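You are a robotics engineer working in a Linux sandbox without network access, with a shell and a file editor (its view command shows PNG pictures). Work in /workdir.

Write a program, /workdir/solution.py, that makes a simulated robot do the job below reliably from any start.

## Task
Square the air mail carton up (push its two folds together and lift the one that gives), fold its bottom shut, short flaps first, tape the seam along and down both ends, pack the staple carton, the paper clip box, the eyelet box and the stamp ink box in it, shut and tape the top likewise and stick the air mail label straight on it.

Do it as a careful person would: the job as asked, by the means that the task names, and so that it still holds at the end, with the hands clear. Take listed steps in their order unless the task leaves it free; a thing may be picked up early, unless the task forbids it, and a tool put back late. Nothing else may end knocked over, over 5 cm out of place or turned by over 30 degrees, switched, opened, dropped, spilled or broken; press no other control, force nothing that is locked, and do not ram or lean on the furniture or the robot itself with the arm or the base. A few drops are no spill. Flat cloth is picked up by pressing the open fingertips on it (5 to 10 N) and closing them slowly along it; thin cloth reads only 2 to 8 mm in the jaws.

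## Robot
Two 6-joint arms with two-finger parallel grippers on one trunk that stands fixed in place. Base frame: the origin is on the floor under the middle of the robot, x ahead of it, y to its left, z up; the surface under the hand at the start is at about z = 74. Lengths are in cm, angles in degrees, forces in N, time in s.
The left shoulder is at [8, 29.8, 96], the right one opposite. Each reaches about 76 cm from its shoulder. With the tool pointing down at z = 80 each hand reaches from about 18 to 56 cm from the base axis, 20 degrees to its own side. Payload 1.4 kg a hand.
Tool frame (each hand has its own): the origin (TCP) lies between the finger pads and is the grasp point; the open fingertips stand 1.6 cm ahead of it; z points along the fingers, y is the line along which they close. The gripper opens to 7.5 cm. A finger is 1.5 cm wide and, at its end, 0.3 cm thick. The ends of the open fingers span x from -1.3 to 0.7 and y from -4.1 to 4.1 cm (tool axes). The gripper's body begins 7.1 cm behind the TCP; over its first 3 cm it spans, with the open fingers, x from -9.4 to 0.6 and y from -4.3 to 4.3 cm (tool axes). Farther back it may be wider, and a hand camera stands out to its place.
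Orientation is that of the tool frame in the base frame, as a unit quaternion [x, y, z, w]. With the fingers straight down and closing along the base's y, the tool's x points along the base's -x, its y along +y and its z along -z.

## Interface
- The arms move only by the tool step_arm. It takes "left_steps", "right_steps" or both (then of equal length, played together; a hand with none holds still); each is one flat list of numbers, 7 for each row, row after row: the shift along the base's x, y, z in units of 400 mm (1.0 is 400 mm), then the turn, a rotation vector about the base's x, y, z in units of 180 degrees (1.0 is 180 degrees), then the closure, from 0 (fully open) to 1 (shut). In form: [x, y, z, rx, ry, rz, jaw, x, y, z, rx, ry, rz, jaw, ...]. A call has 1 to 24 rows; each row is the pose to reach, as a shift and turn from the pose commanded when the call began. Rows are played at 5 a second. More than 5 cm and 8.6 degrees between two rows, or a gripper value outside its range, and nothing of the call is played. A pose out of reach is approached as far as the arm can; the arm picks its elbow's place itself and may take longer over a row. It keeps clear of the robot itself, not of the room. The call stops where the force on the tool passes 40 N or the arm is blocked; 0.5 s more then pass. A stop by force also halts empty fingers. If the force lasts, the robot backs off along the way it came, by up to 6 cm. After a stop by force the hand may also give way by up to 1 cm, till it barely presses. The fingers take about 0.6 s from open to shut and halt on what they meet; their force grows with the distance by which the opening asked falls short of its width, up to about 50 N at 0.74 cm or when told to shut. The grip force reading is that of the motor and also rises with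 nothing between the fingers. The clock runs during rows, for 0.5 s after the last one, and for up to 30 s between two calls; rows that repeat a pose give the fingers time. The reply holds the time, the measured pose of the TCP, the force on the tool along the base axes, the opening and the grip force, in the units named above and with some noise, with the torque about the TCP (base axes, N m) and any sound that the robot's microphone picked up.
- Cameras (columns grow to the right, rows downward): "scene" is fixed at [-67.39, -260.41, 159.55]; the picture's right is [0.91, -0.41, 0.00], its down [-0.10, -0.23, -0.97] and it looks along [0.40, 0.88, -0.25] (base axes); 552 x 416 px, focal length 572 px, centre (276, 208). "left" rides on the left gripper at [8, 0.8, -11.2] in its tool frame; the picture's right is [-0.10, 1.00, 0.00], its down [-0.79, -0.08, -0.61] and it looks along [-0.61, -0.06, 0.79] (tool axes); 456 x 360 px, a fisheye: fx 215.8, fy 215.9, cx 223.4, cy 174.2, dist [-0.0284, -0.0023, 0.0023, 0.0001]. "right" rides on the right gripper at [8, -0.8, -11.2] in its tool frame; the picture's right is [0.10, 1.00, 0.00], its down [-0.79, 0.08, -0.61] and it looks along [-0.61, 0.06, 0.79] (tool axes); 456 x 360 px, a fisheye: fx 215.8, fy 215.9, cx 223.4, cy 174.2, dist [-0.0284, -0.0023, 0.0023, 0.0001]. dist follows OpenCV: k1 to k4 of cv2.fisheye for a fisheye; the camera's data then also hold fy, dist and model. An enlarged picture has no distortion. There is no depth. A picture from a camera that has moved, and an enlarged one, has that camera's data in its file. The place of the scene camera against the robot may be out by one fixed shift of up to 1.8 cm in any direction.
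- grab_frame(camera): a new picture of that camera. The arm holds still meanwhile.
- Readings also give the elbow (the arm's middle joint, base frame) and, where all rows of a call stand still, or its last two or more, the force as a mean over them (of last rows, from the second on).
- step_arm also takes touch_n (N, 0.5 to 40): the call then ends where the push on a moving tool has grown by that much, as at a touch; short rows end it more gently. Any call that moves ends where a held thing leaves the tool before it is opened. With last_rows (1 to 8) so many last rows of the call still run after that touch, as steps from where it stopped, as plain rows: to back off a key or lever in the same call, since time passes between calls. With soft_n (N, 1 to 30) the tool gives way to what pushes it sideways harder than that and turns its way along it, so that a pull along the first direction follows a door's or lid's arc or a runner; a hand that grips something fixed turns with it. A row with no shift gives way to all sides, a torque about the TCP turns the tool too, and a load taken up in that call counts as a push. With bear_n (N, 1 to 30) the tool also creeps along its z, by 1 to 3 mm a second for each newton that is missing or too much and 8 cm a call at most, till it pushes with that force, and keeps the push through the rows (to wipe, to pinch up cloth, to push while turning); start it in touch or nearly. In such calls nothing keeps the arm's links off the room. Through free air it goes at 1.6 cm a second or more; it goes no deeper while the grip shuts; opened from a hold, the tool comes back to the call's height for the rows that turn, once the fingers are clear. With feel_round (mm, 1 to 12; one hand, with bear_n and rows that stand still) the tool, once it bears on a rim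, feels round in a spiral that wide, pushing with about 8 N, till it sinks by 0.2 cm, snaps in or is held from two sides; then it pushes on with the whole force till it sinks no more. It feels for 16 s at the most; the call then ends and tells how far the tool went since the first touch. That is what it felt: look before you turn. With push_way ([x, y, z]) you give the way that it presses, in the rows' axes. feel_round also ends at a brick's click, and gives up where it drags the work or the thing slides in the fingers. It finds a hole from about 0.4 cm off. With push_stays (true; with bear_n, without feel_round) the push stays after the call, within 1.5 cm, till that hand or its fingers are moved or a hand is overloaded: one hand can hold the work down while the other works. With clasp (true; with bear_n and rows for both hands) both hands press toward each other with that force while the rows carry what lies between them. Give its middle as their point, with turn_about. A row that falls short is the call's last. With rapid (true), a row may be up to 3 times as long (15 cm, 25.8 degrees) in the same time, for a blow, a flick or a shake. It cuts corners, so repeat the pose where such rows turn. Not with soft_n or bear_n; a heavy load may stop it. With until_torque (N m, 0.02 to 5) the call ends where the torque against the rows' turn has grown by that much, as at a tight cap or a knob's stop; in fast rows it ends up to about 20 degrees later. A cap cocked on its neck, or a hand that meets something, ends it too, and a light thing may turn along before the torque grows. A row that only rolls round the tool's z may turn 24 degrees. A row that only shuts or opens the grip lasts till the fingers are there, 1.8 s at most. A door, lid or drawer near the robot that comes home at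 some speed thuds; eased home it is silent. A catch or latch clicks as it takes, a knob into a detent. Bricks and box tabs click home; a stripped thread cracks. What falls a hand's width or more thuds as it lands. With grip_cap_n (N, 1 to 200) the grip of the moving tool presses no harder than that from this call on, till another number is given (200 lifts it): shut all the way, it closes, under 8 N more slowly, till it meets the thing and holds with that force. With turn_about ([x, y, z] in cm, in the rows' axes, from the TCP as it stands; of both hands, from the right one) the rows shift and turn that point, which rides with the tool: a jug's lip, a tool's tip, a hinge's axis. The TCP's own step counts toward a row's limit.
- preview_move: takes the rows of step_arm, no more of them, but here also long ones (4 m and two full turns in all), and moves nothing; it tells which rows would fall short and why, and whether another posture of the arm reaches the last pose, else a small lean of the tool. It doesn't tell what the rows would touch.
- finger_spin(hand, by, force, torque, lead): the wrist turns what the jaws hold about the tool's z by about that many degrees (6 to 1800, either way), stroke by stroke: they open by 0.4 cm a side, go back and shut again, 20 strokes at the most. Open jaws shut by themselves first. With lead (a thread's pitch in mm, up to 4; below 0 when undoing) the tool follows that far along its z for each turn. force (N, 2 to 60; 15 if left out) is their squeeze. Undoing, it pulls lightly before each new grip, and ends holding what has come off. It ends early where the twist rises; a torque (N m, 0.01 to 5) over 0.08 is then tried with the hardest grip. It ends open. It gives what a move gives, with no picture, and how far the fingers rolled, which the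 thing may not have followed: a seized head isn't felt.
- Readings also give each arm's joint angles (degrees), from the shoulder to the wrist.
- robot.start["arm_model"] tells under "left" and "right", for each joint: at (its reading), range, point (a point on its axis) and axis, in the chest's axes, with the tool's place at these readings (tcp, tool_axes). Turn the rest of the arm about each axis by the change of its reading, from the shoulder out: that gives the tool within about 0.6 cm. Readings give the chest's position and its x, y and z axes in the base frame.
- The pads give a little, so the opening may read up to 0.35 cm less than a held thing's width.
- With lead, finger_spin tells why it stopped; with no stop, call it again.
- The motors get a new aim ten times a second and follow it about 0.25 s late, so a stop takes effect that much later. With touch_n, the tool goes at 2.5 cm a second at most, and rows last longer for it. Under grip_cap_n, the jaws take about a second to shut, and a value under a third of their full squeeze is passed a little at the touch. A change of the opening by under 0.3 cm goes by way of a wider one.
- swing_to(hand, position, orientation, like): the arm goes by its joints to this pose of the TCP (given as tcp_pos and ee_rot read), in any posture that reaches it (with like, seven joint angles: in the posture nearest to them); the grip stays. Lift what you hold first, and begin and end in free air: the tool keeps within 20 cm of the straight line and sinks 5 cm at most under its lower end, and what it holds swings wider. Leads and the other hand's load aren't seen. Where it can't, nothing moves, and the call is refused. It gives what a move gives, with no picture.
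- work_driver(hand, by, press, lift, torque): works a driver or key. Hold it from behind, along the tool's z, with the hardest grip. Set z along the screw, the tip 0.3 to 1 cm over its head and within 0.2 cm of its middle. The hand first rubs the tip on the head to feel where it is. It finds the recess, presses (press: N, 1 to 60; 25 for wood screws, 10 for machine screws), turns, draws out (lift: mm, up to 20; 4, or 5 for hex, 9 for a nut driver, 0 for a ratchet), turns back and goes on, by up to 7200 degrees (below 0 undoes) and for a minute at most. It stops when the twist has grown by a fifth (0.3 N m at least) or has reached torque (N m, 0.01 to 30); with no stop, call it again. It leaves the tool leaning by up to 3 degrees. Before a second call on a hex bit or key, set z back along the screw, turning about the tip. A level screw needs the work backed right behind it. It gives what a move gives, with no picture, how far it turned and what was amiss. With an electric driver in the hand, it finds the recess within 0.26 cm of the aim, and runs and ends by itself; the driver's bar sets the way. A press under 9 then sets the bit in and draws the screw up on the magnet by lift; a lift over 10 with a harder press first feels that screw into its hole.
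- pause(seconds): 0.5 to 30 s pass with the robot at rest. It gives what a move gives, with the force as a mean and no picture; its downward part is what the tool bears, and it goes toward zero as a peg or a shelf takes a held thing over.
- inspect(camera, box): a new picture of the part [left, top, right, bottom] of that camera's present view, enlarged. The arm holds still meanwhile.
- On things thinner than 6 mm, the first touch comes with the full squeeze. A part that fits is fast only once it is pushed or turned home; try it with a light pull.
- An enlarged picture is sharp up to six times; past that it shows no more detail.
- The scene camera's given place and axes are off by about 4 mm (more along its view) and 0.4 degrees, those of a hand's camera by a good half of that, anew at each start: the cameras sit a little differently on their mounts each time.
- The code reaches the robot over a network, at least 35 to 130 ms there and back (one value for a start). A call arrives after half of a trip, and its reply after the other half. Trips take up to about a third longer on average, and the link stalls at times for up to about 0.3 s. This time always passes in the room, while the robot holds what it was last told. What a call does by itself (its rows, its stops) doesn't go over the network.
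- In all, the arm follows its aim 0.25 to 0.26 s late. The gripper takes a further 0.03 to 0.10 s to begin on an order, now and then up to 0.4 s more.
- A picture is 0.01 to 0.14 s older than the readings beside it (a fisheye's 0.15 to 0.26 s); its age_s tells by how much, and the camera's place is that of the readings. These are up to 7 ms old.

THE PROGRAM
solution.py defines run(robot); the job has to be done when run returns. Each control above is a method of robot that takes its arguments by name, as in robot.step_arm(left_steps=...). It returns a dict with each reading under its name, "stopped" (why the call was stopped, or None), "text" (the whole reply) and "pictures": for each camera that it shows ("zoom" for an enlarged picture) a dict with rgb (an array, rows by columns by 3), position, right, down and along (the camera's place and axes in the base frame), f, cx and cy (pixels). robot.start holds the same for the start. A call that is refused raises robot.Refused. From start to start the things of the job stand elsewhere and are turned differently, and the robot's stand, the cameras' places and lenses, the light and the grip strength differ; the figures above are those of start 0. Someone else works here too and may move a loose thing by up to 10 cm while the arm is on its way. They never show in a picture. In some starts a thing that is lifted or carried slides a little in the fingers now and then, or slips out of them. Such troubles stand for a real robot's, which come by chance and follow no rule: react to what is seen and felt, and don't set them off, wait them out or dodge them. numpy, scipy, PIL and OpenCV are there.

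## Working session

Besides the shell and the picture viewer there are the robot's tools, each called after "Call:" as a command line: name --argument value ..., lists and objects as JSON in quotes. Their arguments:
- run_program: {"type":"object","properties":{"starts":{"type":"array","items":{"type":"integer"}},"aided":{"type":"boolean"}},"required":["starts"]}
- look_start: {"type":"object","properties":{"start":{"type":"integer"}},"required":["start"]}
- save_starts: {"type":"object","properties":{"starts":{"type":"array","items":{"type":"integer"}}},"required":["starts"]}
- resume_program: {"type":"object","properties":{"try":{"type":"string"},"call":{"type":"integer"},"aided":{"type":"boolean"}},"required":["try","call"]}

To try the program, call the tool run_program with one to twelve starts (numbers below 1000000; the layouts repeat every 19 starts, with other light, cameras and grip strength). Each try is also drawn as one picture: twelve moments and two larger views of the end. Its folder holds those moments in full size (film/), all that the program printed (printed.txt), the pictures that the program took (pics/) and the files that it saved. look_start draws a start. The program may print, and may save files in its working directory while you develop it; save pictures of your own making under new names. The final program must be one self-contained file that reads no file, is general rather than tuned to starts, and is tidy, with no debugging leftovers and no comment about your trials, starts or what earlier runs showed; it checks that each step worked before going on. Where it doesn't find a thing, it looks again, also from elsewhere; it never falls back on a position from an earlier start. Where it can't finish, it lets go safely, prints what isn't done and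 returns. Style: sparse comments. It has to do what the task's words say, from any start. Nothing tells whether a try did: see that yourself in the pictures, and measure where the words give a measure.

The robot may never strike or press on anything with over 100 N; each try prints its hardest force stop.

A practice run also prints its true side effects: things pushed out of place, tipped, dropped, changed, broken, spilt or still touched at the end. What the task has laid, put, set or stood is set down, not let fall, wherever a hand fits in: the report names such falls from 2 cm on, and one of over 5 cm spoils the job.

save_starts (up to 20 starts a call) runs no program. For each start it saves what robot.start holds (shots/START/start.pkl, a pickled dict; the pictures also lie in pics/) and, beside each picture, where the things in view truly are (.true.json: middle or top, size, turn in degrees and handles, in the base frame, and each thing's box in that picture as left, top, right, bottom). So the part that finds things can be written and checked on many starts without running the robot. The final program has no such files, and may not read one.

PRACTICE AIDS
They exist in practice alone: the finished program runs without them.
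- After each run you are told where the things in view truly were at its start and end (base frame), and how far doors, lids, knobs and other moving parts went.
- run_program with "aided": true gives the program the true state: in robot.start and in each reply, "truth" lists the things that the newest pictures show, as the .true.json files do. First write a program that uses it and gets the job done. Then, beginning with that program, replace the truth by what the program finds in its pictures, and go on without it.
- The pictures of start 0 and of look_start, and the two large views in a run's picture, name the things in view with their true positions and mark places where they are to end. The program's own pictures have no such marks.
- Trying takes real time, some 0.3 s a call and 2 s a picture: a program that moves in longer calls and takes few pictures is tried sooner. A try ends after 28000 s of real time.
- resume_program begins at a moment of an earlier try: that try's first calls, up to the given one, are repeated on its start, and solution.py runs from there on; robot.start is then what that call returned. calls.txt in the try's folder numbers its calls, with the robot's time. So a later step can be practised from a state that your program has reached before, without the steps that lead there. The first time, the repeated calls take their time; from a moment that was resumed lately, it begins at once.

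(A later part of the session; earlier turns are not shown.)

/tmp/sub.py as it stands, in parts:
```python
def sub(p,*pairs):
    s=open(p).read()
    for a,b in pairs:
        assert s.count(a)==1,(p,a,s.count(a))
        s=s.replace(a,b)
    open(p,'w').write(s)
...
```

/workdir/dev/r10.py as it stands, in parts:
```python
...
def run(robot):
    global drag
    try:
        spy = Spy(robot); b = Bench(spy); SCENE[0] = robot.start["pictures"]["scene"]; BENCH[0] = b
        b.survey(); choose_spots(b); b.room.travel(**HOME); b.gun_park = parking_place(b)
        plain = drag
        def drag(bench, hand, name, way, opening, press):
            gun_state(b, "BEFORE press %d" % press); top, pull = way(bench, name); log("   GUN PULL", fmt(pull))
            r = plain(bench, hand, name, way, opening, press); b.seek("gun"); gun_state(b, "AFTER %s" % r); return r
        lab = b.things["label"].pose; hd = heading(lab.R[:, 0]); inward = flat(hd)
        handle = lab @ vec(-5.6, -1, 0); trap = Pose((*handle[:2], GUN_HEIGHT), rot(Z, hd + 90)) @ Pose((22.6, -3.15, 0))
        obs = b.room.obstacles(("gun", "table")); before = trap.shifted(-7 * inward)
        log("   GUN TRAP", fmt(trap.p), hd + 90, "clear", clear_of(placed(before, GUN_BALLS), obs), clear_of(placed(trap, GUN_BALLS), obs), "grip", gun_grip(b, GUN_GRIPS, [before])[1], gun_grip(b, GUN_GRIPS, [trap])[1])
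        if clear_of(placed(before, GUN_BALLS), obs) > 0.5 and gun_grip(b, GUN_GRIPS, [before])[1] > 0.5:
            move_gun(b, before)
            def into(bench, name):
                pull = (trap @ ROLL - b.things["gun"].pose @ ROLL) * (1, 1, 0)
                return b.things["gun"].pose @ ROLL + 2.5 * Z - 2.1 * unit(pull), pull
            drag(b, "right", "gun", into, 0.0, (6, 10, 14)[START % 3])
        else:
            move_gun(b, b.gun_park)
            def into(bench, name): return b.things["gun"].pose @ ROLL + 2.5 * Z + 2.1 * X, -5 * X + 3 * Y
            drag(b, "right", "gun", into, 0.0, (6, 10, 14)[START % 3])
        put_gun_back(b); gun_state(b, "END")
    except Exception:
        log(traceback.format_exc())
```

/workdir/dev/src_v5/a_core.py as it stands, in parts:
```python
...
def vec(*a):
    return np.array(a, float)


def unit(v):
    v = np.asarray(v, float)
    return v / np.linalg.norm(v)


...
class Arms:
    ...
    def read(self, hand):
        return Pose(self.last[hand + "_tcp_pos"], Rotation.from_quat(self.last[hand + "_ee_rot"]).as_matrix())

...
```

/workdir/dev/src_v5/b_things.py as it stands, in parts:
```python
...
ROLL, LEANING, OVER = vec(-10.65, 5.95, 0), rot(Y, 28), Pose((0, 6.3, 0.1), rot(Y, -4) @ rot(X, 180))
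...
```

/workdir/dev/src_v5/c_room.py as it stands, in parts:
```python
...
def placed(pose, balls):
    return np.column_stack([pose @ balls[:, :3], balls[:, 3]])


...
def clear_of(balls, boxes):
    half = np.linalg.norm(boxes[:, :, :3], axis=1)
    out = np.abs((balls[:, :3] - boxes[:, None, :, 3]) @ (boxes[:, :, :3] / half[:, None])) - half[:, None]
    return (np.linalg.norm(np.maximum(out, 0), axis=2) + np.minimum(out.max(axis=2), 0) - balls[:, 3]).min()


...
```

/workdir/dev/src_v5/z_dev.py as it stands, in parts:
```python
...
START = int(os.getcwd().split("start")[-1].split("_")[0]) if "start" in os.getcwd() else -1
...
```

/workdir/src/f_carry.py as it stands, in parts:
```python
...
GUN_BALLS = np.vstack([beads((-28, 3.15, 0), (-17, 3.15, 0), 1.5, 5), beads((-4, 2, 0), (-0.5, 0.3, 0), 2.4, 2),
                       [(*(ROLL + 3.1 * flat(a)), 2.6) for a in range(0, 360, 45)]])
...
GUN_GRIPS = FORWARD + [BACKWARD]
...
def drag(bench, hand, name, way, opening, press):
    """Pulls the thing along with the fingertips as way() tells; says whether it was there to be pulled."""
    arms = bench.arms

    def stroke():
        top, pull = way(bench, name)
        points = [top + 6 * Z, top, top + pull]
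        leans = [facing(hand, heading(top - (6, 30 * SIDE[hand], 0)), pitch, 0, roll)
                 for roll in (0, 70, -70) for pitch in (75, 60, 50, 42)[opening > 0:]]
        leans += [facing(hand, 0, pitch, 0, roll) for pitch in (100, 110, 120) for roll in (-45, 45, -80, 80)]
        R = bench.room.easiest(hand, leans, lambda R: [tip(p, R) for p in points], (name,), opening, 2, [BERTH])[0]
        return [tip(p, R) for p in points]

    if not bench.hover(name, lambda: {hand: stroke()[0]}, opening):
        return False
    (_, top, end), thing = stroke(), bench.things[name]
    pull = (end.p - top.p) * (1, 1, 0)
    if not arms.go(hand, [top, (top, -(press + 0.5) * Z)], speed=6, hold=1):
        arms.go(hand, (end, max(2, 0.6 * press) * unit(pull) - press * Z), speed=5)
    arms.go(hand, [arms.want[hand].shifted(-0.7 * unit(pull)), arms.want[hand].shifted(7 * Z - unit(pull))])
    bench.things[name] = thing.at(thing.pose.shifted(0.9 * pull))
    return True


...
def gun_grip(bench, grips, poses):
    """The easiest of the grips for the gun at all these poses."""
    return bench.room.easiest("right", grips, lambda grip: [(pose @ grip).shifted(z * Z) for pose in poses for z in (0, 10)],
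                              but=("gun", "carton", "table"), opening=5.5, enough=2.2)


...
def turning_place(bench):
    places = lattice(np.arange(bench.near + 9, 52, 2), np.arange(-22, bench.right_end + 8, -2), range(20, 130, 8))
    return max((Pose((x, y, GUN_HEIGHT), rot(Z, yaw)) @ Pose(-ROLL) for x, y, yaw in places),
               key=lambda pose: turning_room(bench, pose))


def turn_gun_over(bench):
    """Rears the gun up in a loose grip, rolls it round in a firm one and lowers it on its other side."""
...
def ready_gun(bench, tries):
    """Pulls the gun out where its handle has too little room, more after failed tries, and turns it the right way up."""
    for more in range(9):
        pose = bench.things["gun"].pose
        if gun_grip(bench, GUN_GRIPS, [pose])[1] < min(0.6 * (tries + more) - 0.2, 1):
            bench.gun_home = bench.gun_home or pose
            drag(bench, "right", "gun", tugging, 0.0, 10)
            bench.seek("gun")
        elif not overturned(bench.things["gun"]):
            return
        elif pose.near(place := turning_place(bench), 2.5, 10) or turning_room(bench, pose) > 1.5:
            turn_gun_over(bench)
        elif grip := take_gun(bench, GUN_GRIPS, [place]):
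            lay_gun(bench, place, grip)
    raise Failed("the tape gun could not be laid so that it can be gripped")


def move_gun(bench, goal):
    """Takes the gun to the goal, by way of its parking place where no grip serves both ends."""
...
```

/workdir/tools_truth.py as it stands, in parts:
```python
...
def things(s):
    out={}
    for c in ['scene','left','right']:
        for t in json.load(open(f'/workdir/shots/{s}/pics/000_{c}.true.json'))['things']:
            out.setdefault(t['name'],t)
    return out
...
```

Call:
run_program --starts '[255,238,242,244]' --aided true

```text
start 255: the program ran to its end; ended at 101 s after 66 calls; force stops 0; side effects: none; picture: runs/074_start255/film.png
truly, at the start (base frame, cm): staple carton middle [42.9, 44.7, 75.5], turned -176.0 degrees; air mail carton inside top [39.4, 16.3, 81.3], turned -72.0 degrees; paper clip box middle [58.4, 34.5, 75.2], turned 3.0 degrees; eyelet box middle [62.9, 20.1, 75.4], turned 20.0 degrees; stamp ink box middle [28.3, 36.3, 75.7], turned 120.0 degrees; air mail label middle [65.6, -40.5, 81.5], turned -56.0 degrees; air mail carton left bottom flap middle [34.7, 18.4, 74.8], turned to 0.0 degrees (shut 90.0, open 0.0); air mail carton front bottom flap middle [35.4, 14.9, 74.2], turned to 0.0 degrees (shut 90.0, open 0.0); air mail carton left wall middle [42.5, 21.0, 74.8], turned to 2.0 degrees (shut 90.0, open 0.0); air mail carton back bottom flap middle [39.9, 1.7, 75.1], turned to 0.0 degrees (shut 90.0, open 0.0); air mail carton right bottom flap middle [41.4, -1.5, 74.4], turned to -0.0 degrees (shut 90.0, open 0.0); air mail carton left top flap middle [50.3, 23.6, 74.8], turned to 0.0 degrees (shut 90.0, open 0.0); air mail carton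 back wall middle [48.1, 4.4, 75.1], turned to 178.0 degrees (shut 90.0, open 0.0); air mail carton right wall middle [49.2, 1.0, 74.4], turned to 2.0 degrees (shut 90.0, open 0.0); blue tape gun middle [42.1, -29.4, 76.9], turned -1.0 degrees; air mail carton back top flap middle [56.3, 7.1, 75.1], turned to 0.0 degrees (shut 90.0, open 0.0)
truly, at the end (base frame, cm): air mail carton middle [43.6, 17.7, 74.2], turned -72.0 degrees; staple carton middle [42.9, 44.7, 75.5], turned -176.0 degrees; air mail carton inside top [39.4, 16.3, 81.3], turned -72.0 degrees; paper clip box middle [58.4, 34.5, 75.2], turned 3.0 degrees; eyelet box middle [62.9, 20.1, 75.4], turned 20.0 degrees; stamp ink box middle [28.3, 36.3, 75.7], turned 120.0 degrees; air mail label middle [65.6, -40.5, 81.5], turned -56.0 degrees; blue tape gun middle [42.0, -29.5, 76.9], turned -1.0 degrees; air mail carton left bottom flap middle [34.7, 18.4, 74.8], turned to 0.0 degrees (shut 90.0, open 0.0); air mail carton left wall middle [42.5, 21.0, 74.8], turned to 2.0 degrees (shut 90.0, open 0.0); air mail carton front bottom flap middle [35.4, 14.9, 74.2], turned to 0.0 degrees (shut 90.0, open 0.0); air mail carton left top flap middle [50.3, 23.6, 74.8], turned to 0.0 degrees (shut 90.0, open 0.0); air mail carton back bottom flap middle [39.9, 1.7, 75.1], turned to 0.0 degrees (shut 90.0, open 0.0); air mail carton back wall middle [48.1, 4.4, 75.1], turned to 178.0 degrees (shut 90.0, open 0.0); label feeder middle [67.7, -39.1, 77.7], turned -56.0 degrees; air mail carton right bottom flap middle [41.4, -1.5, 74.4], turned to -0.0 degrees (shut 90.0, open 0.0)
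truly, parts that move: air mail carton left bottom flap turns from 90 (shut) to 0 (open) degrees: 0 at the start, 0 to 0 on the way, 0 at the end; air mail carton front bottom flap turns from 90 (shut) to 0 (open) degrees: 0 at the start, 0 to 0 on the way, 0 at the end; air mail carton left wall turns from 90 (shut) to 0 (open) degrees: 2 at the start, 2 to 2 on the way, 2 at the end; air mail carton back bottom flap turns from 90 (shut) to 0 (open) degrees: 0 at the start, 0 to 0 on the way, 0 at the end; air mail carton right bottom flap turns from 90 (shut) to 0 (open) degrees: -0 at the start, -0 to -0 on the way, -0 at the end; air mail carton left top flap turns from 90 (shut) to 0 (open) degrees: 0 at the start, 0 to 0 on the way, 0 at the end; air mail carton back wall turns from 90 (shut) to 0 (open) degrees: 178 at the start, 178 to 178 on the way, 178 at the end; air mail carton right wall turns from 90 (shut) to 0 (open) degrees: 2 at the start, 2 to 2 on the way, 2 at the end

start 238: the program ran to its end; ended at 128 s after 86 calls; force stops 0; side effects: none; picture: runs/074_start238/film.png
truly, at the start (base frame, cm): staple carton middle [39.1, 47.4, 75.5], turned 79.0 degrees; air mail carton inside top [44.2, 8.7, 81.3], turned -88.0 degrees; paper clip box middle [68.4, 43.1, 75.2], turned 77.0 degrees; eyelet box middle [53.2, 24.2, 75.4], turned 16.0 degrees; stamp ink box middle [54.7, 52.5, 75.7], turned -79.0 degrees; air mail label middle [63.5, -40.0, 81.5], turned -90.0 degrees; air mail carton back bottom flap middle [40.6, -5.4, 75.1], turned to 0.0 degrees (shut 90.0, open 0.0); air mail carton right bottom flap middle [41.1, -8.9, 74.4], turned to -0.0 degrees (shut 90.0, open 0.0); air mail carton front bottom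 flap middle [40.1, 8.6, 74.2], turned to 0.0 degrees (shut 90.0, open 0.0); air mail carton left bottom flap middle [40.3, 12.1, 74.8], turned to 0.0 degrees (shut 90.0, open 0.0); air mail carton back wall middle [49.2, -5.1, 75.1], turned to 178.0 degrees (shut 90.0, open 0.0); air mail carton right wall middle [49.3, -8.6, 74.4], turned to 2.0 degrees (shut 90.0, open 0.0); air mail carton left wall middle [48.6, 12.4, 74.8], turned to 2.0 degrees (shut 90.0, open 0.0); air mail carton back top flap middle [57.8, -4.8, 75.1], turned to 0.0 degrees (shut 90.0, open 0.0); air mail carton left top flap middle [56.8, 12.7, 74.8], turned to 0.0 degrees (shut 90.0, open 0.0); blue tape gun middle [49.9, -26.6, 76.9], turned 10.0 degrees
truly, at the end (base frame, cm): staple carton middle [39.1, 47.4, 75.5], turned 79.0 degrees; air mail carton inside top [44.2, 8.7, 81.3], turned -88.0 degrees; paper clip box middle [68.4, 43.1, 75.2], turned 77.0 degrees; eyelet box middle [53.2, 24.2, 75.4], turned 16.0 degrees; stamp ink box middle [54.7, 52.5, 75.7], turned -79.0 degrees; air mail label middle [63.5, -40.0, 81.5], turned -90.0 degrees; blue tape gun middle [50.0, -26.8, 76.9], turned 10.0 degrees; air mail carton left bottom flap middle [40.3, 12.1, 74.8], turned to 0.0 degrees (shut 90.0, open 0.0); air mail carton front bottom flap middle [40.1, 8.6, 74.2], turned to 0.0 degrees (shut 90.0, open 0.0); air mail carton right bottom flap middle [41.1, -8.9, 74.4], turned to -0.0 degrees (shut 90.0, open 0.0); air mail carton left wall middle [48.6, 12.4, 74.8], turned to 2.0 degrees (shut 90.0, open 0.0); air mail carton back bottom flap middle [40.6, -5.4, 75.1], turned to 0.0 degrees (shut 90.0, open 0.0); air mail carton right wall middle [49.3, -8.6, 74.4], turned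 to 2.0 degrees (shut 90.0, open 0.0); air mail carton left top flap middle [56.8, 12.7, 74.8], turned to 0.0 degrees (shut 90.0, open 0.0); label feeder middle [66.1, -40.0, 77.7], turned -90.0 degrees; air mail carton back wall middle [49.2, -5.1, 75.1], turned to 178.0 degrees (shut 90.0, open 0.0)
truly, parts that move: air mail carton back bottom flap turns from 90 (shut) to 0 (open) degrees: 0 at the start, 0 to 0 on the way, 0 at the end; air mail carton right bottom flap turns from 90 (shut) to 0 (open) degrees: -0 at the start, -0 to -0 on the way, -0 at the end; air mail carton front bottom flap turns from 90 (shut) to 0 (open) degrees: 0 at the start, 0 to 0 on the way, 0 at the end; air mail carton left bottom flap turns from 90 (shut) to 0 (open) degrees: 0 at the start, 0 to 0 on the way, 0 at the end; air mail carton back wall turns from 90 (shut) to 0 (open) degrees: 178 at the start, 178 to 178 on the way, 178 at the end; air mail carton right wall turns from 90 (shut) to 0 (open) degrees: 2 at the start, 2 to 2 on the way, 2 at the end; air mail carton left wall turns from 90 (shut) to 0 (open) degrees: 2 at the start, 2 to 2 on the way, 2 at the end; air mail carton back top flap turns from 90 (shut) to 0 (open) degrees: 0 at the start, 0 to 0 on the way, 0 at the end

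start 242: the program ran to its end; ended at 315 s after 201 calls; force stops 0; side effects: none; picture: runs/074_start242/film.png
truly, at the start (base frame, cm): air mail carton middle [40.5, 12.9, 74.2], turned 9.0 degrees; staple carton middle [40.3, 33.8, 75.5], turned 138.0 degrees; air mail carton inside top [41.2, 8.5, 81.3], turned 9.0 degrees; paper clip box middle [47.9, 49.9, 75.2], turned -19.0 degrees; eyelet box middle [57.3, 40.4, 75.4], turned 151.0 degrees; stamp ink box middle [68.6, 34.4, 75.7], turned -130.0 degrees; air mail label middle [69.7, -32.7, 81.5], turned -111.0 degrees; air mail carton left top flap middle [35.7, 20.5, 74.8], turned to 0.0 degrees (shut 90.0, open 0.0); air mail carton front top flap middle [39.1, 21.5, 74.2], turned to 0.0 degrees (shut 90.0, open 0.0); air mail carton left bottom flap middle [38.3, 4.2, 74.8], turned to 0.0 degrees (shut 90.0, open 0.0); air mail carton back top flap middle [52.9, 23.6, 75.1], turned to 0.0 degrees (shut 90.0, open 0.0); air mail carton front bottom flap middle [41.8, 4.4, 74.2], turned to 0.0 degrees (shut 90.0, open 0.0); air mail carton left wall middle [37.0, 12.4, 74.8], turned to 2.0 degrees (shut 90.0, open 0.0); air mail carton back wall middle [54.3, 15.1, 75.1], turned to 178.0 degrees (shut 90.0, open 0.0); blue tape gun middle [47.0, -25.4, 76.9], turned 3.0 degrees; air mail carton back bottom flap middle [55.6, 6.6, 75.1], turned to 0.0 degrees (shut 90.0, open 0.0)
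truly, at the end (base frame, cm): staple carton middle [40.3, 33.8, 75.5], turned 138.0 degrees; air mail carton inside top [41.2, 8.5, 81.3], turned 9.0 degrees; paper clip box middle [47.9, 49.9, 75.2], turned -19.0 degrees; eyelet box middle [57.3, 40.4, 75.4], turned 151.0 degrees; stamp ink box middle [68.6, 34.4, 75.7], turned -130.0 degrees; air mail label middle [69.7, -32.7, 81.5], turned -111.0 degrees; air mail carton left top flap middle [35.7, 20.5, 74.8], turned to 0.0 degrees (shut 90.0, open 0.0); air mail carton front top flap middle [39.1, 21.5, 74.2], turned to 0.0 degrees (shut 90.0, open 0.0); air mail carton left wall middle [37.0, 12.4, 74.8], turned to 2.0 degrees (shut 90.0, open 0.0); air mail carton back top flap middle [52.9, 23.6, 75.1], turned to 0.0 degrees (shut 90.0, open 0.0); air mail carton left bottom flap middle [38.3, 4.2, 74.8], turned to 0.0 degrees (shut 90.0, open 0.0); air mail carton back wall middle [54.3, 15.1, 75.1], turned to 178.0 degrees (shut 90.0, open 0.0); air mail carton front bottom flap middle [41.8, 4.4, 74.2], turned to 0.0 degrees (shut 90.0, open 0.0); air mail carton back bottom flap middle [55.6, 6.6, 75.1], turned to 0.0 degrees (shut 90.0, open 0.0)
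truly, parts that move: air mail carton left top flap turns from 90 (shut) to 0 (open) degrees: 0 at the start, 0 to 0 on the way, 0 at the end; air mail carton front top flap turns from 90 (shut) to 0 (open) degrees: 0 at the start, 0 to 0 on the way, 0 at the end; air mail carton left bottom flap turns from 90 (shut) to 0 (open) degrees: 0 at the start, 0 to 0 on the way, 0 at the end; air mail carton back top flap turns from 90 (shut) to 0 (open) degrees: 0 at the start, 0 to 0 on the way, 0 at the end; air mail carton front bottom flap turns from 90 (shut) to 0 (open) degrees: 0 at the start, 0 to 0 on the way, 0 at the end; air mail carton left wall turns from 90 (shut) to 0 (open) degrees: 2 at the start, 2 to 2 on the way, 2 at the end; air mail carton back wall turns from 90 (shut) to 0 (open) degrees: 178 at the start, 178 to 178 on the way, 178 at the end; air mail carton back bottom flap turns from 90 (shut) to 0 (open) degrees: 0 at the start, 0 to 0 on the way, 0 at the end

start 244: the program ran to its end; ended at 97 s after 66 calls; force stops 0; side effects: none; picture: runs/074_start244/film.png
truly, at the start (base frame, cm): air mail carton middle [38.9, 4.5, 74.2], turned -80.0 degrees; staple carton middle [62.9, 28.4, 75.5], turned 180.0 degrees; air mail carton inside top [34.5, 3.7, 81.3], turned -80.0 degrees; paper clip box middle [49.2, 22.0, 75.2], turned 11.0 degrees; eyelet box middle [55.6, 40.8, 75.4], turned -86.0 degrees; stamp ink box middle [67.7, 17.1, 75.7], turned 90.0 degrees; air mail label middle [68.0, -34.3, 81.5], turned -63.0 degrees; air mail carton back bottom flap middle [33.0, -10.8, 75.1], turned to 0.0 degrees (shut 90.0, open 0.0); air mail carton right bottom flap middle [34.0, -14.2, 74.4], turned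 to -0.0 degrees (shut 90.0, open 0.0); air mail carton back wall middle [41.5, -9.3, 75.1], turned to 178.0 degrees (shut 90.0, open 0.0); air mail carton right wall middle [42.1, -12.7, 74.4], turned to 2.0 degrees (shut 90.0, open 0.0); air mail carton front bottom flap middle [30.4, 2.9, 74.2], turned to 0.0 degrees (shut 90.0, open 0.0); air mail carton left bottom flap middle [30.2, 6.5, 74.8], turned to 0.0 degrees (shut 90.0, open 0.0); air mail carton back top flap middle [50.0, -7.7, 75.1], turned to 0.0 degrees (shut 90.0, open 0.0); air mail carton left wall middle [38.3, 8.0, 74.8], turned to 2.0 degrees (shut 90.0, open 0.0); blue tape gun middle [43.6, -27.6, 76.9], turned 5.0 degrees
truly, at the end (base frame, cm): air mail carton middle [38.9, 4.5, 74.2], turned -80.0 degrees; staple carton middle [62.9, 28.4, 75.5], turned 180.0 degrees; air mail carton inside top [34.5, 3.7, 81.3], turned -80.0 degrees; paper clip box middle [49.2, 22.0, 75.2], turned 11.0 degrees; eyelet box middle [55.6, 40.8, 75.4], turned -86.0 degrees; stamp ink box middle [67.7, 17.1, 75.7], turned 90.0 degrees; air mail label middle [68.0, -34.3, 81.5], turned -63.0 degrees; blue tape gun middle [43.7, -27.6, 76.9], turned 5.0 degrees; air mail carton right bottom flap middle [34.0, -14.2, 74.4], turned to -0.0 degrees (shut 90.0, open 0.0); air mail carton back bottom flap middle [33.0, -10.8, 75.1], turned to 0.0 degrees (shut 90.0, open 0.0); air mail carton right wall middle [42.1, -12.7, 74.4], turned to 2.0 degrees (shut 90.0, open 0.0); air mail carton back wall middle [41.5, -9.3, 75.1], turned to 178.0 degrees (shut 90.0, open 0.0); air mail carton left wall middle [38.3, 8.0, 74.8], turned to 2.0 degrees (shut 90.0, open 0.0); air mail carton left bottom flap middle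 [30.2, 6.5, 74.8], turned to 0.0 degrees (shut 90.0, open 0.0); air mail carton left top flap middle [46.4, 9.5, 74.8], turned to 0.0 degrees (shut 90.0, open 0.0); air mail carton front bottom flap middle [30.4, 2.9, 74.2], turned to 0.0 degrees (shut 90.0, open 0.0)
truly, parts that move: air mail carton back bottom flap turns from 90 (shut) to 0 (open) degrees: 0 at the start, 0 to 0 on the way, 0 at the end; air mail carton right bottom flap turns from 90 (shut) to 0 (open) degrees: -0 at the start, -0 to -0 on the way, -0 at the end; air mail carton back wall turns from 90 (shut) to 0 (open) degrees: 178 at the start, 178 to 178 on the way, 178 at the end; air mail carton right wall turns from 90 (shut) to 0 (open) degrees: 2 at the start, 2 to 2 on the way, 2 at the end; air mail carton front bottom flap turns from 90 (shut) to 0 (open) degrees: 0 at the start, 0 to 0 on the way, 0 at the end; air mail carton left bottom flap turns from 90 (shut) to 0 (open) degrees: 0 at the start, 0 to 0 on the way, 0 at the end; air mail carton back top flap turns from 90 (shut) to 0 (open) degrees: 0 at the start, 0 to 0 on the way, 0 at the end; air mail carton left wall turns from 90 (shut) to 0 (open) degrees: 2 at the start, 2 to 2 on the way, 2 at the end
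```

```bash
cd /workdir; grep -E "GUN|STOP|Failed|Error|drag" runs/074_start*/log.txt | cut -c10-190
```

```text
start238/log.txt:   GUN TRAP (60.8 -18.6 76.9) 90.2 clear 1.47 0.8 grip 1.21 -1.03
start238/log.txt:   GUN BEFORE press 10 {'centre': [49.3, -32.4, 76.9], 'yaw': 91.0, 'tilt': 0} room 1.2 label [63.5, -40.0, 81.5]
start238/log.txt:   GUN PULL (7.1 -0.5 -0.0)
start238/log.txt:[42] ~drag:13 | r (45.6 -28.6 85.2) e(-0.1 0.0 -0.2) F(2 0 0) w0.0  
start238/log.txt:[44] drag:17 | r (45.0 -28.7 79.0) e(-1.0 0.1 -0.4) F(0 -0 11) w0.0  
start238/log.txt:[45] drag:18 | r (54.8 -29.3 79.6) e(1.9 -0.1 0.1) r(0 -4 -0) F(-2 0 5) w0.0  
start238/log.txt:[46] drag:19 | r (51.9 -29.2 86.2) e(0.1 -0.1 -0.2) F(-0 0 -1) w0.0  
start238/log.txt:   GUN AFTER True {'centre': [57.3, -33.0, 76.9], 'yaw': 89.0, 'tilt': 0} room -1.5 label [63.5, -40.0, 81.5]
start238/log.txt:   GUN BEFORE press 10 {'centre': [57.3, -33.0, 76.9], 'yaw': 89.0, 'tilt': 0} room -1.5 label [63.5, -40.0, 81.5]
start238/log.txt:   GUN PULL (-6.6 -2.4 0.0)
start238/log.txt:[50] ~drag:13 | r (58.1 -29.1 85.6) e(-0.1 -0.1 0.2) F(-2 0 0) w0.0  
start238/log.txt:[52] drag:17 | r (58.1 -28.8 79.9) e(-0.3 -0.1 0.5) F(-3 -0 12) w0.0  
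start238/log.txt:[53] drag:18 | r (51.4 -31.7 79.8) e(-0.4 -0.6 0.4) F(4 3 14) w0.0  
start238/log.txt:[54] drag:19 | r (52.7 -30.8 86.1) e(-0.1 -0.0 -0.3) F(0 0 -1) w0.0  
start238/log.txt:   GUN AFTER True {'centre': [50.9, -35.3, 76.9], 'yaw': 89.0, 'tilt': 0} room -0.4 label [63.5, -40.0, 81.5]
start238/log.txt:   GUN BEFORE press 10 {'centre': [50.9, -35.3, 76.9], 'yaw': 89.0, 'tilt': 0} room -0.4 label [63.5, -40.0, 81.5]
start238/log.txt:   GUN PULL (-6.6 -2.4 0.0)
start238/log.txt:[61] ~drag:13 | r (51.7 -31.4 85.6) e(-0.1 0.0 0.2) F(-2 0 -0) w0.0  
start238/log.txt:[63] drag:17 | r (51.8 -31.2 79.7) e(-0.1 0.0 0.3) F(-0 -1 13) w0.0  
start238/log.txt:[64] drag:18 | r (44.2 -34.2 79.7) e(-1.1 -0.6 0.3) F(5 2 14) w0.0  
start238/log.txt:[65] drag:19 | r (45.9 -33.3 86.2) e(-0.4 -0.0 -0.2) F(-0 0 -1) w0.0  
start238/log.txt:   GUN AFTER True {'centre': [43.6, -37.9, 76.9], 'yaw': 90.0, 'tilt': 0} room 3.3 label [63.5, -40.0, 81.5]
start238/log.txt:   GUN END {'centre': [50.0, -26.8, 76.9], 'yaw': 10.0, 'tilt': 0} room 3.7 label [63.5, -40.0, 81.5]
start242/log.txt:   GUN TRAP (74.9 -11.7 76.9) 69.54 clear 2.78 -2.23 grip 0.52 -5.85
start242/log.txt:   GUN BEFORE press 14 {'centre': [58.9, -20.8, 76.9], 'yaw': 69.0, 'tilt': 0} room 0.5 label [69.7, -32.7, 81.5]
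start242/log.txt:   GUN PULL (6.4 -2.6 -0.0)
start242/log.txt:[59] ~drag:13 | r (57.1 -16.5 85.0) e(-0.1 -0.3 -0.4) F(2 1 0) w0.0  
start242/log.txt:[61] drag:17 | r (56.3 -16.0 79.2) e(-0.9 0.0 -0.1) F(-1 -0 17) w0.0  
start242/log.txt:[62] drag:18 | r (65.0 -19.8 79.7) e(1.3 -1.0 0.3) r(-2 -3 -1) F(-8 3 12) w0.0  
start242/log.txt:[63] drag:19 | r (62.6 -18.6 85.6) e(-0.1 -0.2 -0.8) F(2 1 -0) w0.0  
start242/log.txt:   GUN AFTER True None room -7.5 label [69.7, -32.7, 81.5]
start242/log.txt:   GUN BEFORE press 10 None room -7.5 label [69.7, -32.7, 81.5]
start242/log.txt:   GUN PULL (-7.0 0.0 0.0)
start242/log.txt:[67] ~drag:13 | r (68.7 -20.0 85.5) e(-0.3 0.1 0.1) F(-3 -1 0) w0.0  
start242/log.txt:   [69] STOP stopped in row 10 (right hand): the arm was blocked (hand on something outside); the commanded pose is now the measured one
start242/log.txt:[70] drag:17 | r (69.3 -19.5 80.5) e(0.0 0.0 0.0) F(-0 -0 0) w0.0  
start242/log.txt:[71] drag:19 | r (69.1 -19.7 84.7) e(-1.1 -0.2 -2.7) r(-1 4 -0) F(-1 -0 0) w0.0  
start242/log.txt:   GUN AFTER True None room -7.7 label [69.7, -32.7, 81.5]
start242/log.txt:   GUN BEFORE press 10 None room -7.7 label [69.7, -32.7, 81.5]
start242/log.txt:   GUN PULL (-7.0 0.0 0.0)
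start242/log.txt:[82] ~drag:13 | r (68.8 -20.0 85.6) e(-0.3 -0.1 0.2) F(-3 -0 1) w0.0  
start242/log.txt:   [84] STOP stopped in row 10 (right hand): the arm was blocked (hand on something outside); the commanded pose is now the measured one
start242/log.txt:[85] drag:17 | r (69.3 -19.7 80.4) e(0.0 0.0 0.0) F(-0 -0 0) w0.0  
start242/log.txt:[86] drag:19 | r (69.1 -19.9 84.6) e(-1.2 -0.2 -2.7) r(-1 4 -0) F(-1 -0 -1) w0.0  
start242/log.txt:   GUN AFTER True None room -7.6 label [69.7, -32.7, 81.5]
start242/log.txt:   GUN BEFORE press 10 None room -7.7 label [69.7, -32.7, 81.5]
start242/log.txt:   GUN PULL (-7.0 0.0 0.0)
start242/log.txt:[97] ~drag:13 | r (68.9 -20.1 85.5) e(-0.1 -0.1 0.1) F(-3 -0 0) w0.0  
start242/log.txt:   [99] STOP stopped in row 10 (right hand): the arm was blocked (hand on something outside); the commanded pose is now the measured one
start242/log.txt:[100] drag:17 | r (69.3 -19.8 80.5) e(0.0 0.0 0.0) F(-0 -0 0) w0.0  
start242/log.txt:[101] drag:19 | r (69.0 -20.0 84.7) e(-1.1 -0.3 -2.7) r(-1 4 -0) F(0 0 -0) w0.0  
start242/log.txt:   GUN AFTER True None room -7.7 label [69.7, -32.7, 81.5]
start242/log.txt:   GUN BEFORE press 10 None room -7.6 label [69.7, -32.7, 81.5]
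start242/log.txt:   GUN PULL (-7.0 0.0 0.0)
start242/log.txt:[112] ~drag:13 | r (68.7 -20.0 85.7) e(-0.3 -0.1 0.3) F(-3 -0 -1) w0.0  
start242/log.txt:   [114] STOP stopped in row 10 (right hand): the arm was blocked (hand on something outside); the commanded pose is now the measured one
start242/log.txt:[115] drag:17 | r (69.2 -19.7 80.5) e(0.0 0.0 0.0) F(-0 -0 -0) w0.0  
start242/log.txt:[116] drag:19 | r (68.8 -19.9 85.1) e(-1.3 -0.2 -2.3) r(-1 3 -0) F(1 -0 0) w0.0  
start242/log.txt:   GUN AFTER True None room -7.8 label [69.7, -32.7, 81.5]
start242/log.txt:   GUN BEFORE press 10 None room -7.8 label [69.7, -32.7, 81.5]
start242/log.txt:   GUN PULL (-7.0 0.0 0.0)
start242/log.txt:[127] ~drag:13 | r (68.9 -20.1 85.4) e(-0.3 -0.2 0.0) F(-3 -1 -0) w0.0  
start242/log.txt:   [129] STOP stopped in row 10 (right hand): the arm was blocked (hand on something outside); the commanded pose is now the measured one
start242/log.txt:[130] drag:17 | r (69.3 -19.8 80.5) e(0.0 0.0 0.0) F(-1 -0 -0) w0.0  
start242/log.txt:[131] drag:19 | r (69.1 -20.1 84.8) e(-1.1 -0.2 -2.6) r(-1 4 -0) F(-1 0 0) w0.0  
start242/log.txt:   GUN AFTER True None room -7.7 label [69.7, -32.7, 81.5]
start242/log.txt:   GUN BEFORE press 10 None room -7.8 label [69.7, -32.7, 81.5]
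start242/log.txt:   GUN PULL (-7.0 0.0 0.0)
start242/log.txt:[142] ~drag:13 | r (68.9 -20.2 85.7) e(-0.2 -0.2 0.3) F(-3 -1 0) w0.0  
start242/log.txt:   [144] STOP stopped in row 10 (right hand): the arm was blocked (hand on something outside); the commanded pose is now the measured one
start242/log.txt:[145] drag:17 | r (69.3 -19.8 80.5) e(0.0 0.0 0.0) F(-1 -0 0) w0.0  
start242/log.txt:[146] drag:19 | r (68.9 -20.2 85.1) e(-1.3 -0.4 -2.3) r(-1 4 -0) F(-4 0 -1) w0.0  
start242/log.txt:   GUN AFTER True None room -7.6 label [69.7, -32.7, 81.5]
start242/log.txt:   GUN BEFORE press 10 None room -7.4 label [69.7, -32.7, 81.5]
start242/log.txt:   GUN PULL (-7.0 0.0 0.0)
start242/log.txt:[157] ~drag:13 | r (69.0 -19.8 85.8) e(0.0 0.1 0.4) F(-3 -1 0) w0.0  
start242/log.txt:   [159] STOP stopped in row 10 (right hand): the arm was blocked (hand on something outside); the commanded pose is now the measured one
start242/log.txt:[160] drag:17 | r (69.2 -19.6 80.5) e(0.0 0.0 0.0) F(-0 -0 0) w0.0  
start242/log.txt:[161] drag:19 | r (69.1 -19.7 84.9) e(-1.0 -0.1 -2.5) r(-1 3 0) F(0 0 -2) w0.0  
start242/log.txt:   GUN AFTER True None room -7.7 label [69.7, -32.7, 81.5]
start242/log.txt:   GUN BEFORE press 10 None room -7.7 label [69.7, -32.7, 81.5]
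start242/log.txt:   GUN PULL (-7.0 0.0 0.0)
start242/log.txt:[172] ~drag:13 | r (68.8 -20.0 85.8) e(-0.3 -0.1 0.4) F(-2 -1 0) w0.0  
start242/log.txt:   [174] STOP stopped in row 10 (right hand): the arm was blocked (hand on something outside); the commanded pose is now the measured one
start242/log.txt:[175] drag:17 | r (69.2 -19.7 80.4) e(0.0 0.0 0.0) F(-0 -0 0) w0.0  
start242/log.txt:[176] drag:19 | r (68.9 -19.8 84.9) e(-1.3 -0.1 -2.4) r(-0 3 0) F(-0 -0 0) w0.0  
start242/log.txt:   GUN AFTER True None room -7.7 label [69.7, -32.7, 81.5]
start242/log.txt:   GUN BEFORE press 10 None room -7.8 label [69.7, -32.7, 81.5]
start242/log.txt:   GUN PULL (-7.0 0.0 0.0)
start242/log.txt:[187] ~drag:13 | r (68.8 -20.0 85.5) e(-0.3 -0.0 0.1) F(-2 -1 -0) w0.0  
start242/log.txt:   [189] STOP stopped in row 10 (right hand): the arm was blocked (hand on something outside); the commanded pose is now the measured one
start242/log.txt:[190] drag:17 | r (69.4 -19.6 80.4) e(0.0 0.0 0.0) F(-0 -0 0) w0.0  
start242/log.txt:[191] drag:19 | r (69.2 -19.7 84.7) e(-1.1 -0.1 -2.7) r(-1 4 -0) F(0 0 -1) w0.0  
start242/log.txt:   GUN AFTER True None room -7.8 label [69.7, -32.7, 81.5]
start242/log.txt:    raise Failed("the tape gun could not be laid so that it can be gripped")
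start242/log.txt:<run_path>.Failed: the tape gun could not be laid so that it can be gripped
start244/log.txt:   GUN TRAP (55.8 -16.3 76.9) 116.93 clear -0.06 -0.6 grip -0.65 -2.09
start244/log.txt:   GUN BEFORE press 10 {'centre': [35.5, -43.1, 76.9], 'yaw': 49.0, 'tilt': 0} room 4.6 label [68.0, -34.3, 81.5]
start244/log.txt:   GUN PULL (-5.0 3.0 0.0)
start244/log.txt:[44] ~drag:13 | r (39.0 -40.3 85.1) e(0.0 -0.3 -0.3) F(1 0 1) w0.0  
start244/log.txt:[46] drag:17 | r (39.2 -39.8 79.7) e(-0.2 0.1 0.3) F(-2 -1 16) w0.0  
start244/log.txt:[47] drag:18 | r (33.3 -36.4 79.6) e(-1.1 0.6 0.3) F(4 -3 14) w0.0  
start244/log.txt:[48] drag:19 | r (35.2 -37.5 86.5) e(-0.0 -0.0 0.1) F(-2 1 -2) w0.0  
start244/log.txt:   GUN AFTER True {'centre': [30.3, -40.0, 76.9], 'yaw': 55.0, 'tilt': 0} room 4.1 label [68.0, -34.3, 81.5]
start244/log.txt:   GUN END {'centre': [43.7, -27.6, 76.9], 'yaw': 5.0, 'tilt': 0} room 4.5 label [68.0, -34.3, 81.5]
start255/log.txt:   GUN TRAP (51.0 -24.4 76.9) 124.82 clear 6.78 0.8 grip -2.33 -2.17
start255/log.txt:   GUN BEFORE press 6 {'centre': [34.7, -42.6, 76.9], 'yaw': 43.0, 'tilt': 0} room 4.7 label [65.6, -40.5, 81.5]
start255/log.txt:   GUN PULL (-5.0 3.0 0.0)
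start255/log.txt:[42] ~drag:13 | r (38.1 -39.5 85.2) e(-0.1 -0.0 -0.2) F(1 -0 -0) w0.0  
start255/log.txt:[44] drag:17 | r (38.4 -39.5 79.7) e(-0.2 0.0 0.3) F(-2 -0 11) w0.0  
start255/log.txt:[45] drag:18 | r (33.7 -36.3 79.8) e(0.1 0.2 0.4) F(4 -3 9) w0.0  
start255/log.txt:[46] drag:19 | r (34.2 -37.1 86.3) e(-0.2 -0.1 -0.1) F(0 0 -1) w0.0  
start255/log.txt:   GUN AFTER True {'centre': [31.3, -40.2, 76.9], 'yaw': 58.0, 'tilt': 0} room 3.8 label [65.6, -40.5, 81.5]
start255/log.txt:   GUN END {'centre': [42.0, -29.5, 76.9], 'yaw': -1.0, 'tilt': 0} room 4.7 label [65.6, -40.5, 81.5]
```

```bash
cd /workdir; cat > /tmp/e2.py <<'EOF'
exec(open('/tmp/sub.py').read())
sub('src/f_carry.py', ('max(2, 0.6 * press) * unit(pull)', 'max(2, press - 3) * unit(pull)'), ('tugging, 0.0, 10)', 'tugging, 0.0, 6.5)'))
s = open('dev/r10.py').read()
s = s.replace('''        if clear_of(placed(before, GUN_BALLS), obs) > 0.5 and gun_grip(b, GUN_GRIPS, [before])[1] > 0.5:''', '''        if START == 242:''')
s = s.replace('''            move_gun(b, b.gun_park)
            def into(bench, name): return b.things["gun"].pose @ ROLL + 2.5 * Z + 2.1 * X, -5 * X + 3 * Y
''', '''            b.gun_home = b.things["gun"].pose
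            if START == 243: move_gun(b, b.gun_park)
            if START == 262: move_gun(b, turning_place(b)); turn_gun_over(b)
            pull = {243: vec(-3, 7, 0), 248: vec(-3.5, 0, 0), 262: vec(-3, 6, 0)}[START]
            def into(bench, name): return b.things["gun"].pose @ b.things["gun"].middle + 2.5 * Z - 2.1 * unit(pull), pull
''').replace('(6, 10, 14)[START % 3]', '6.5')
open('dev/r10.py', 'w').write(s)
EOF
python3 /tmp/e2.py; ./mk.sh dev/r10.py
```

```text
built
```

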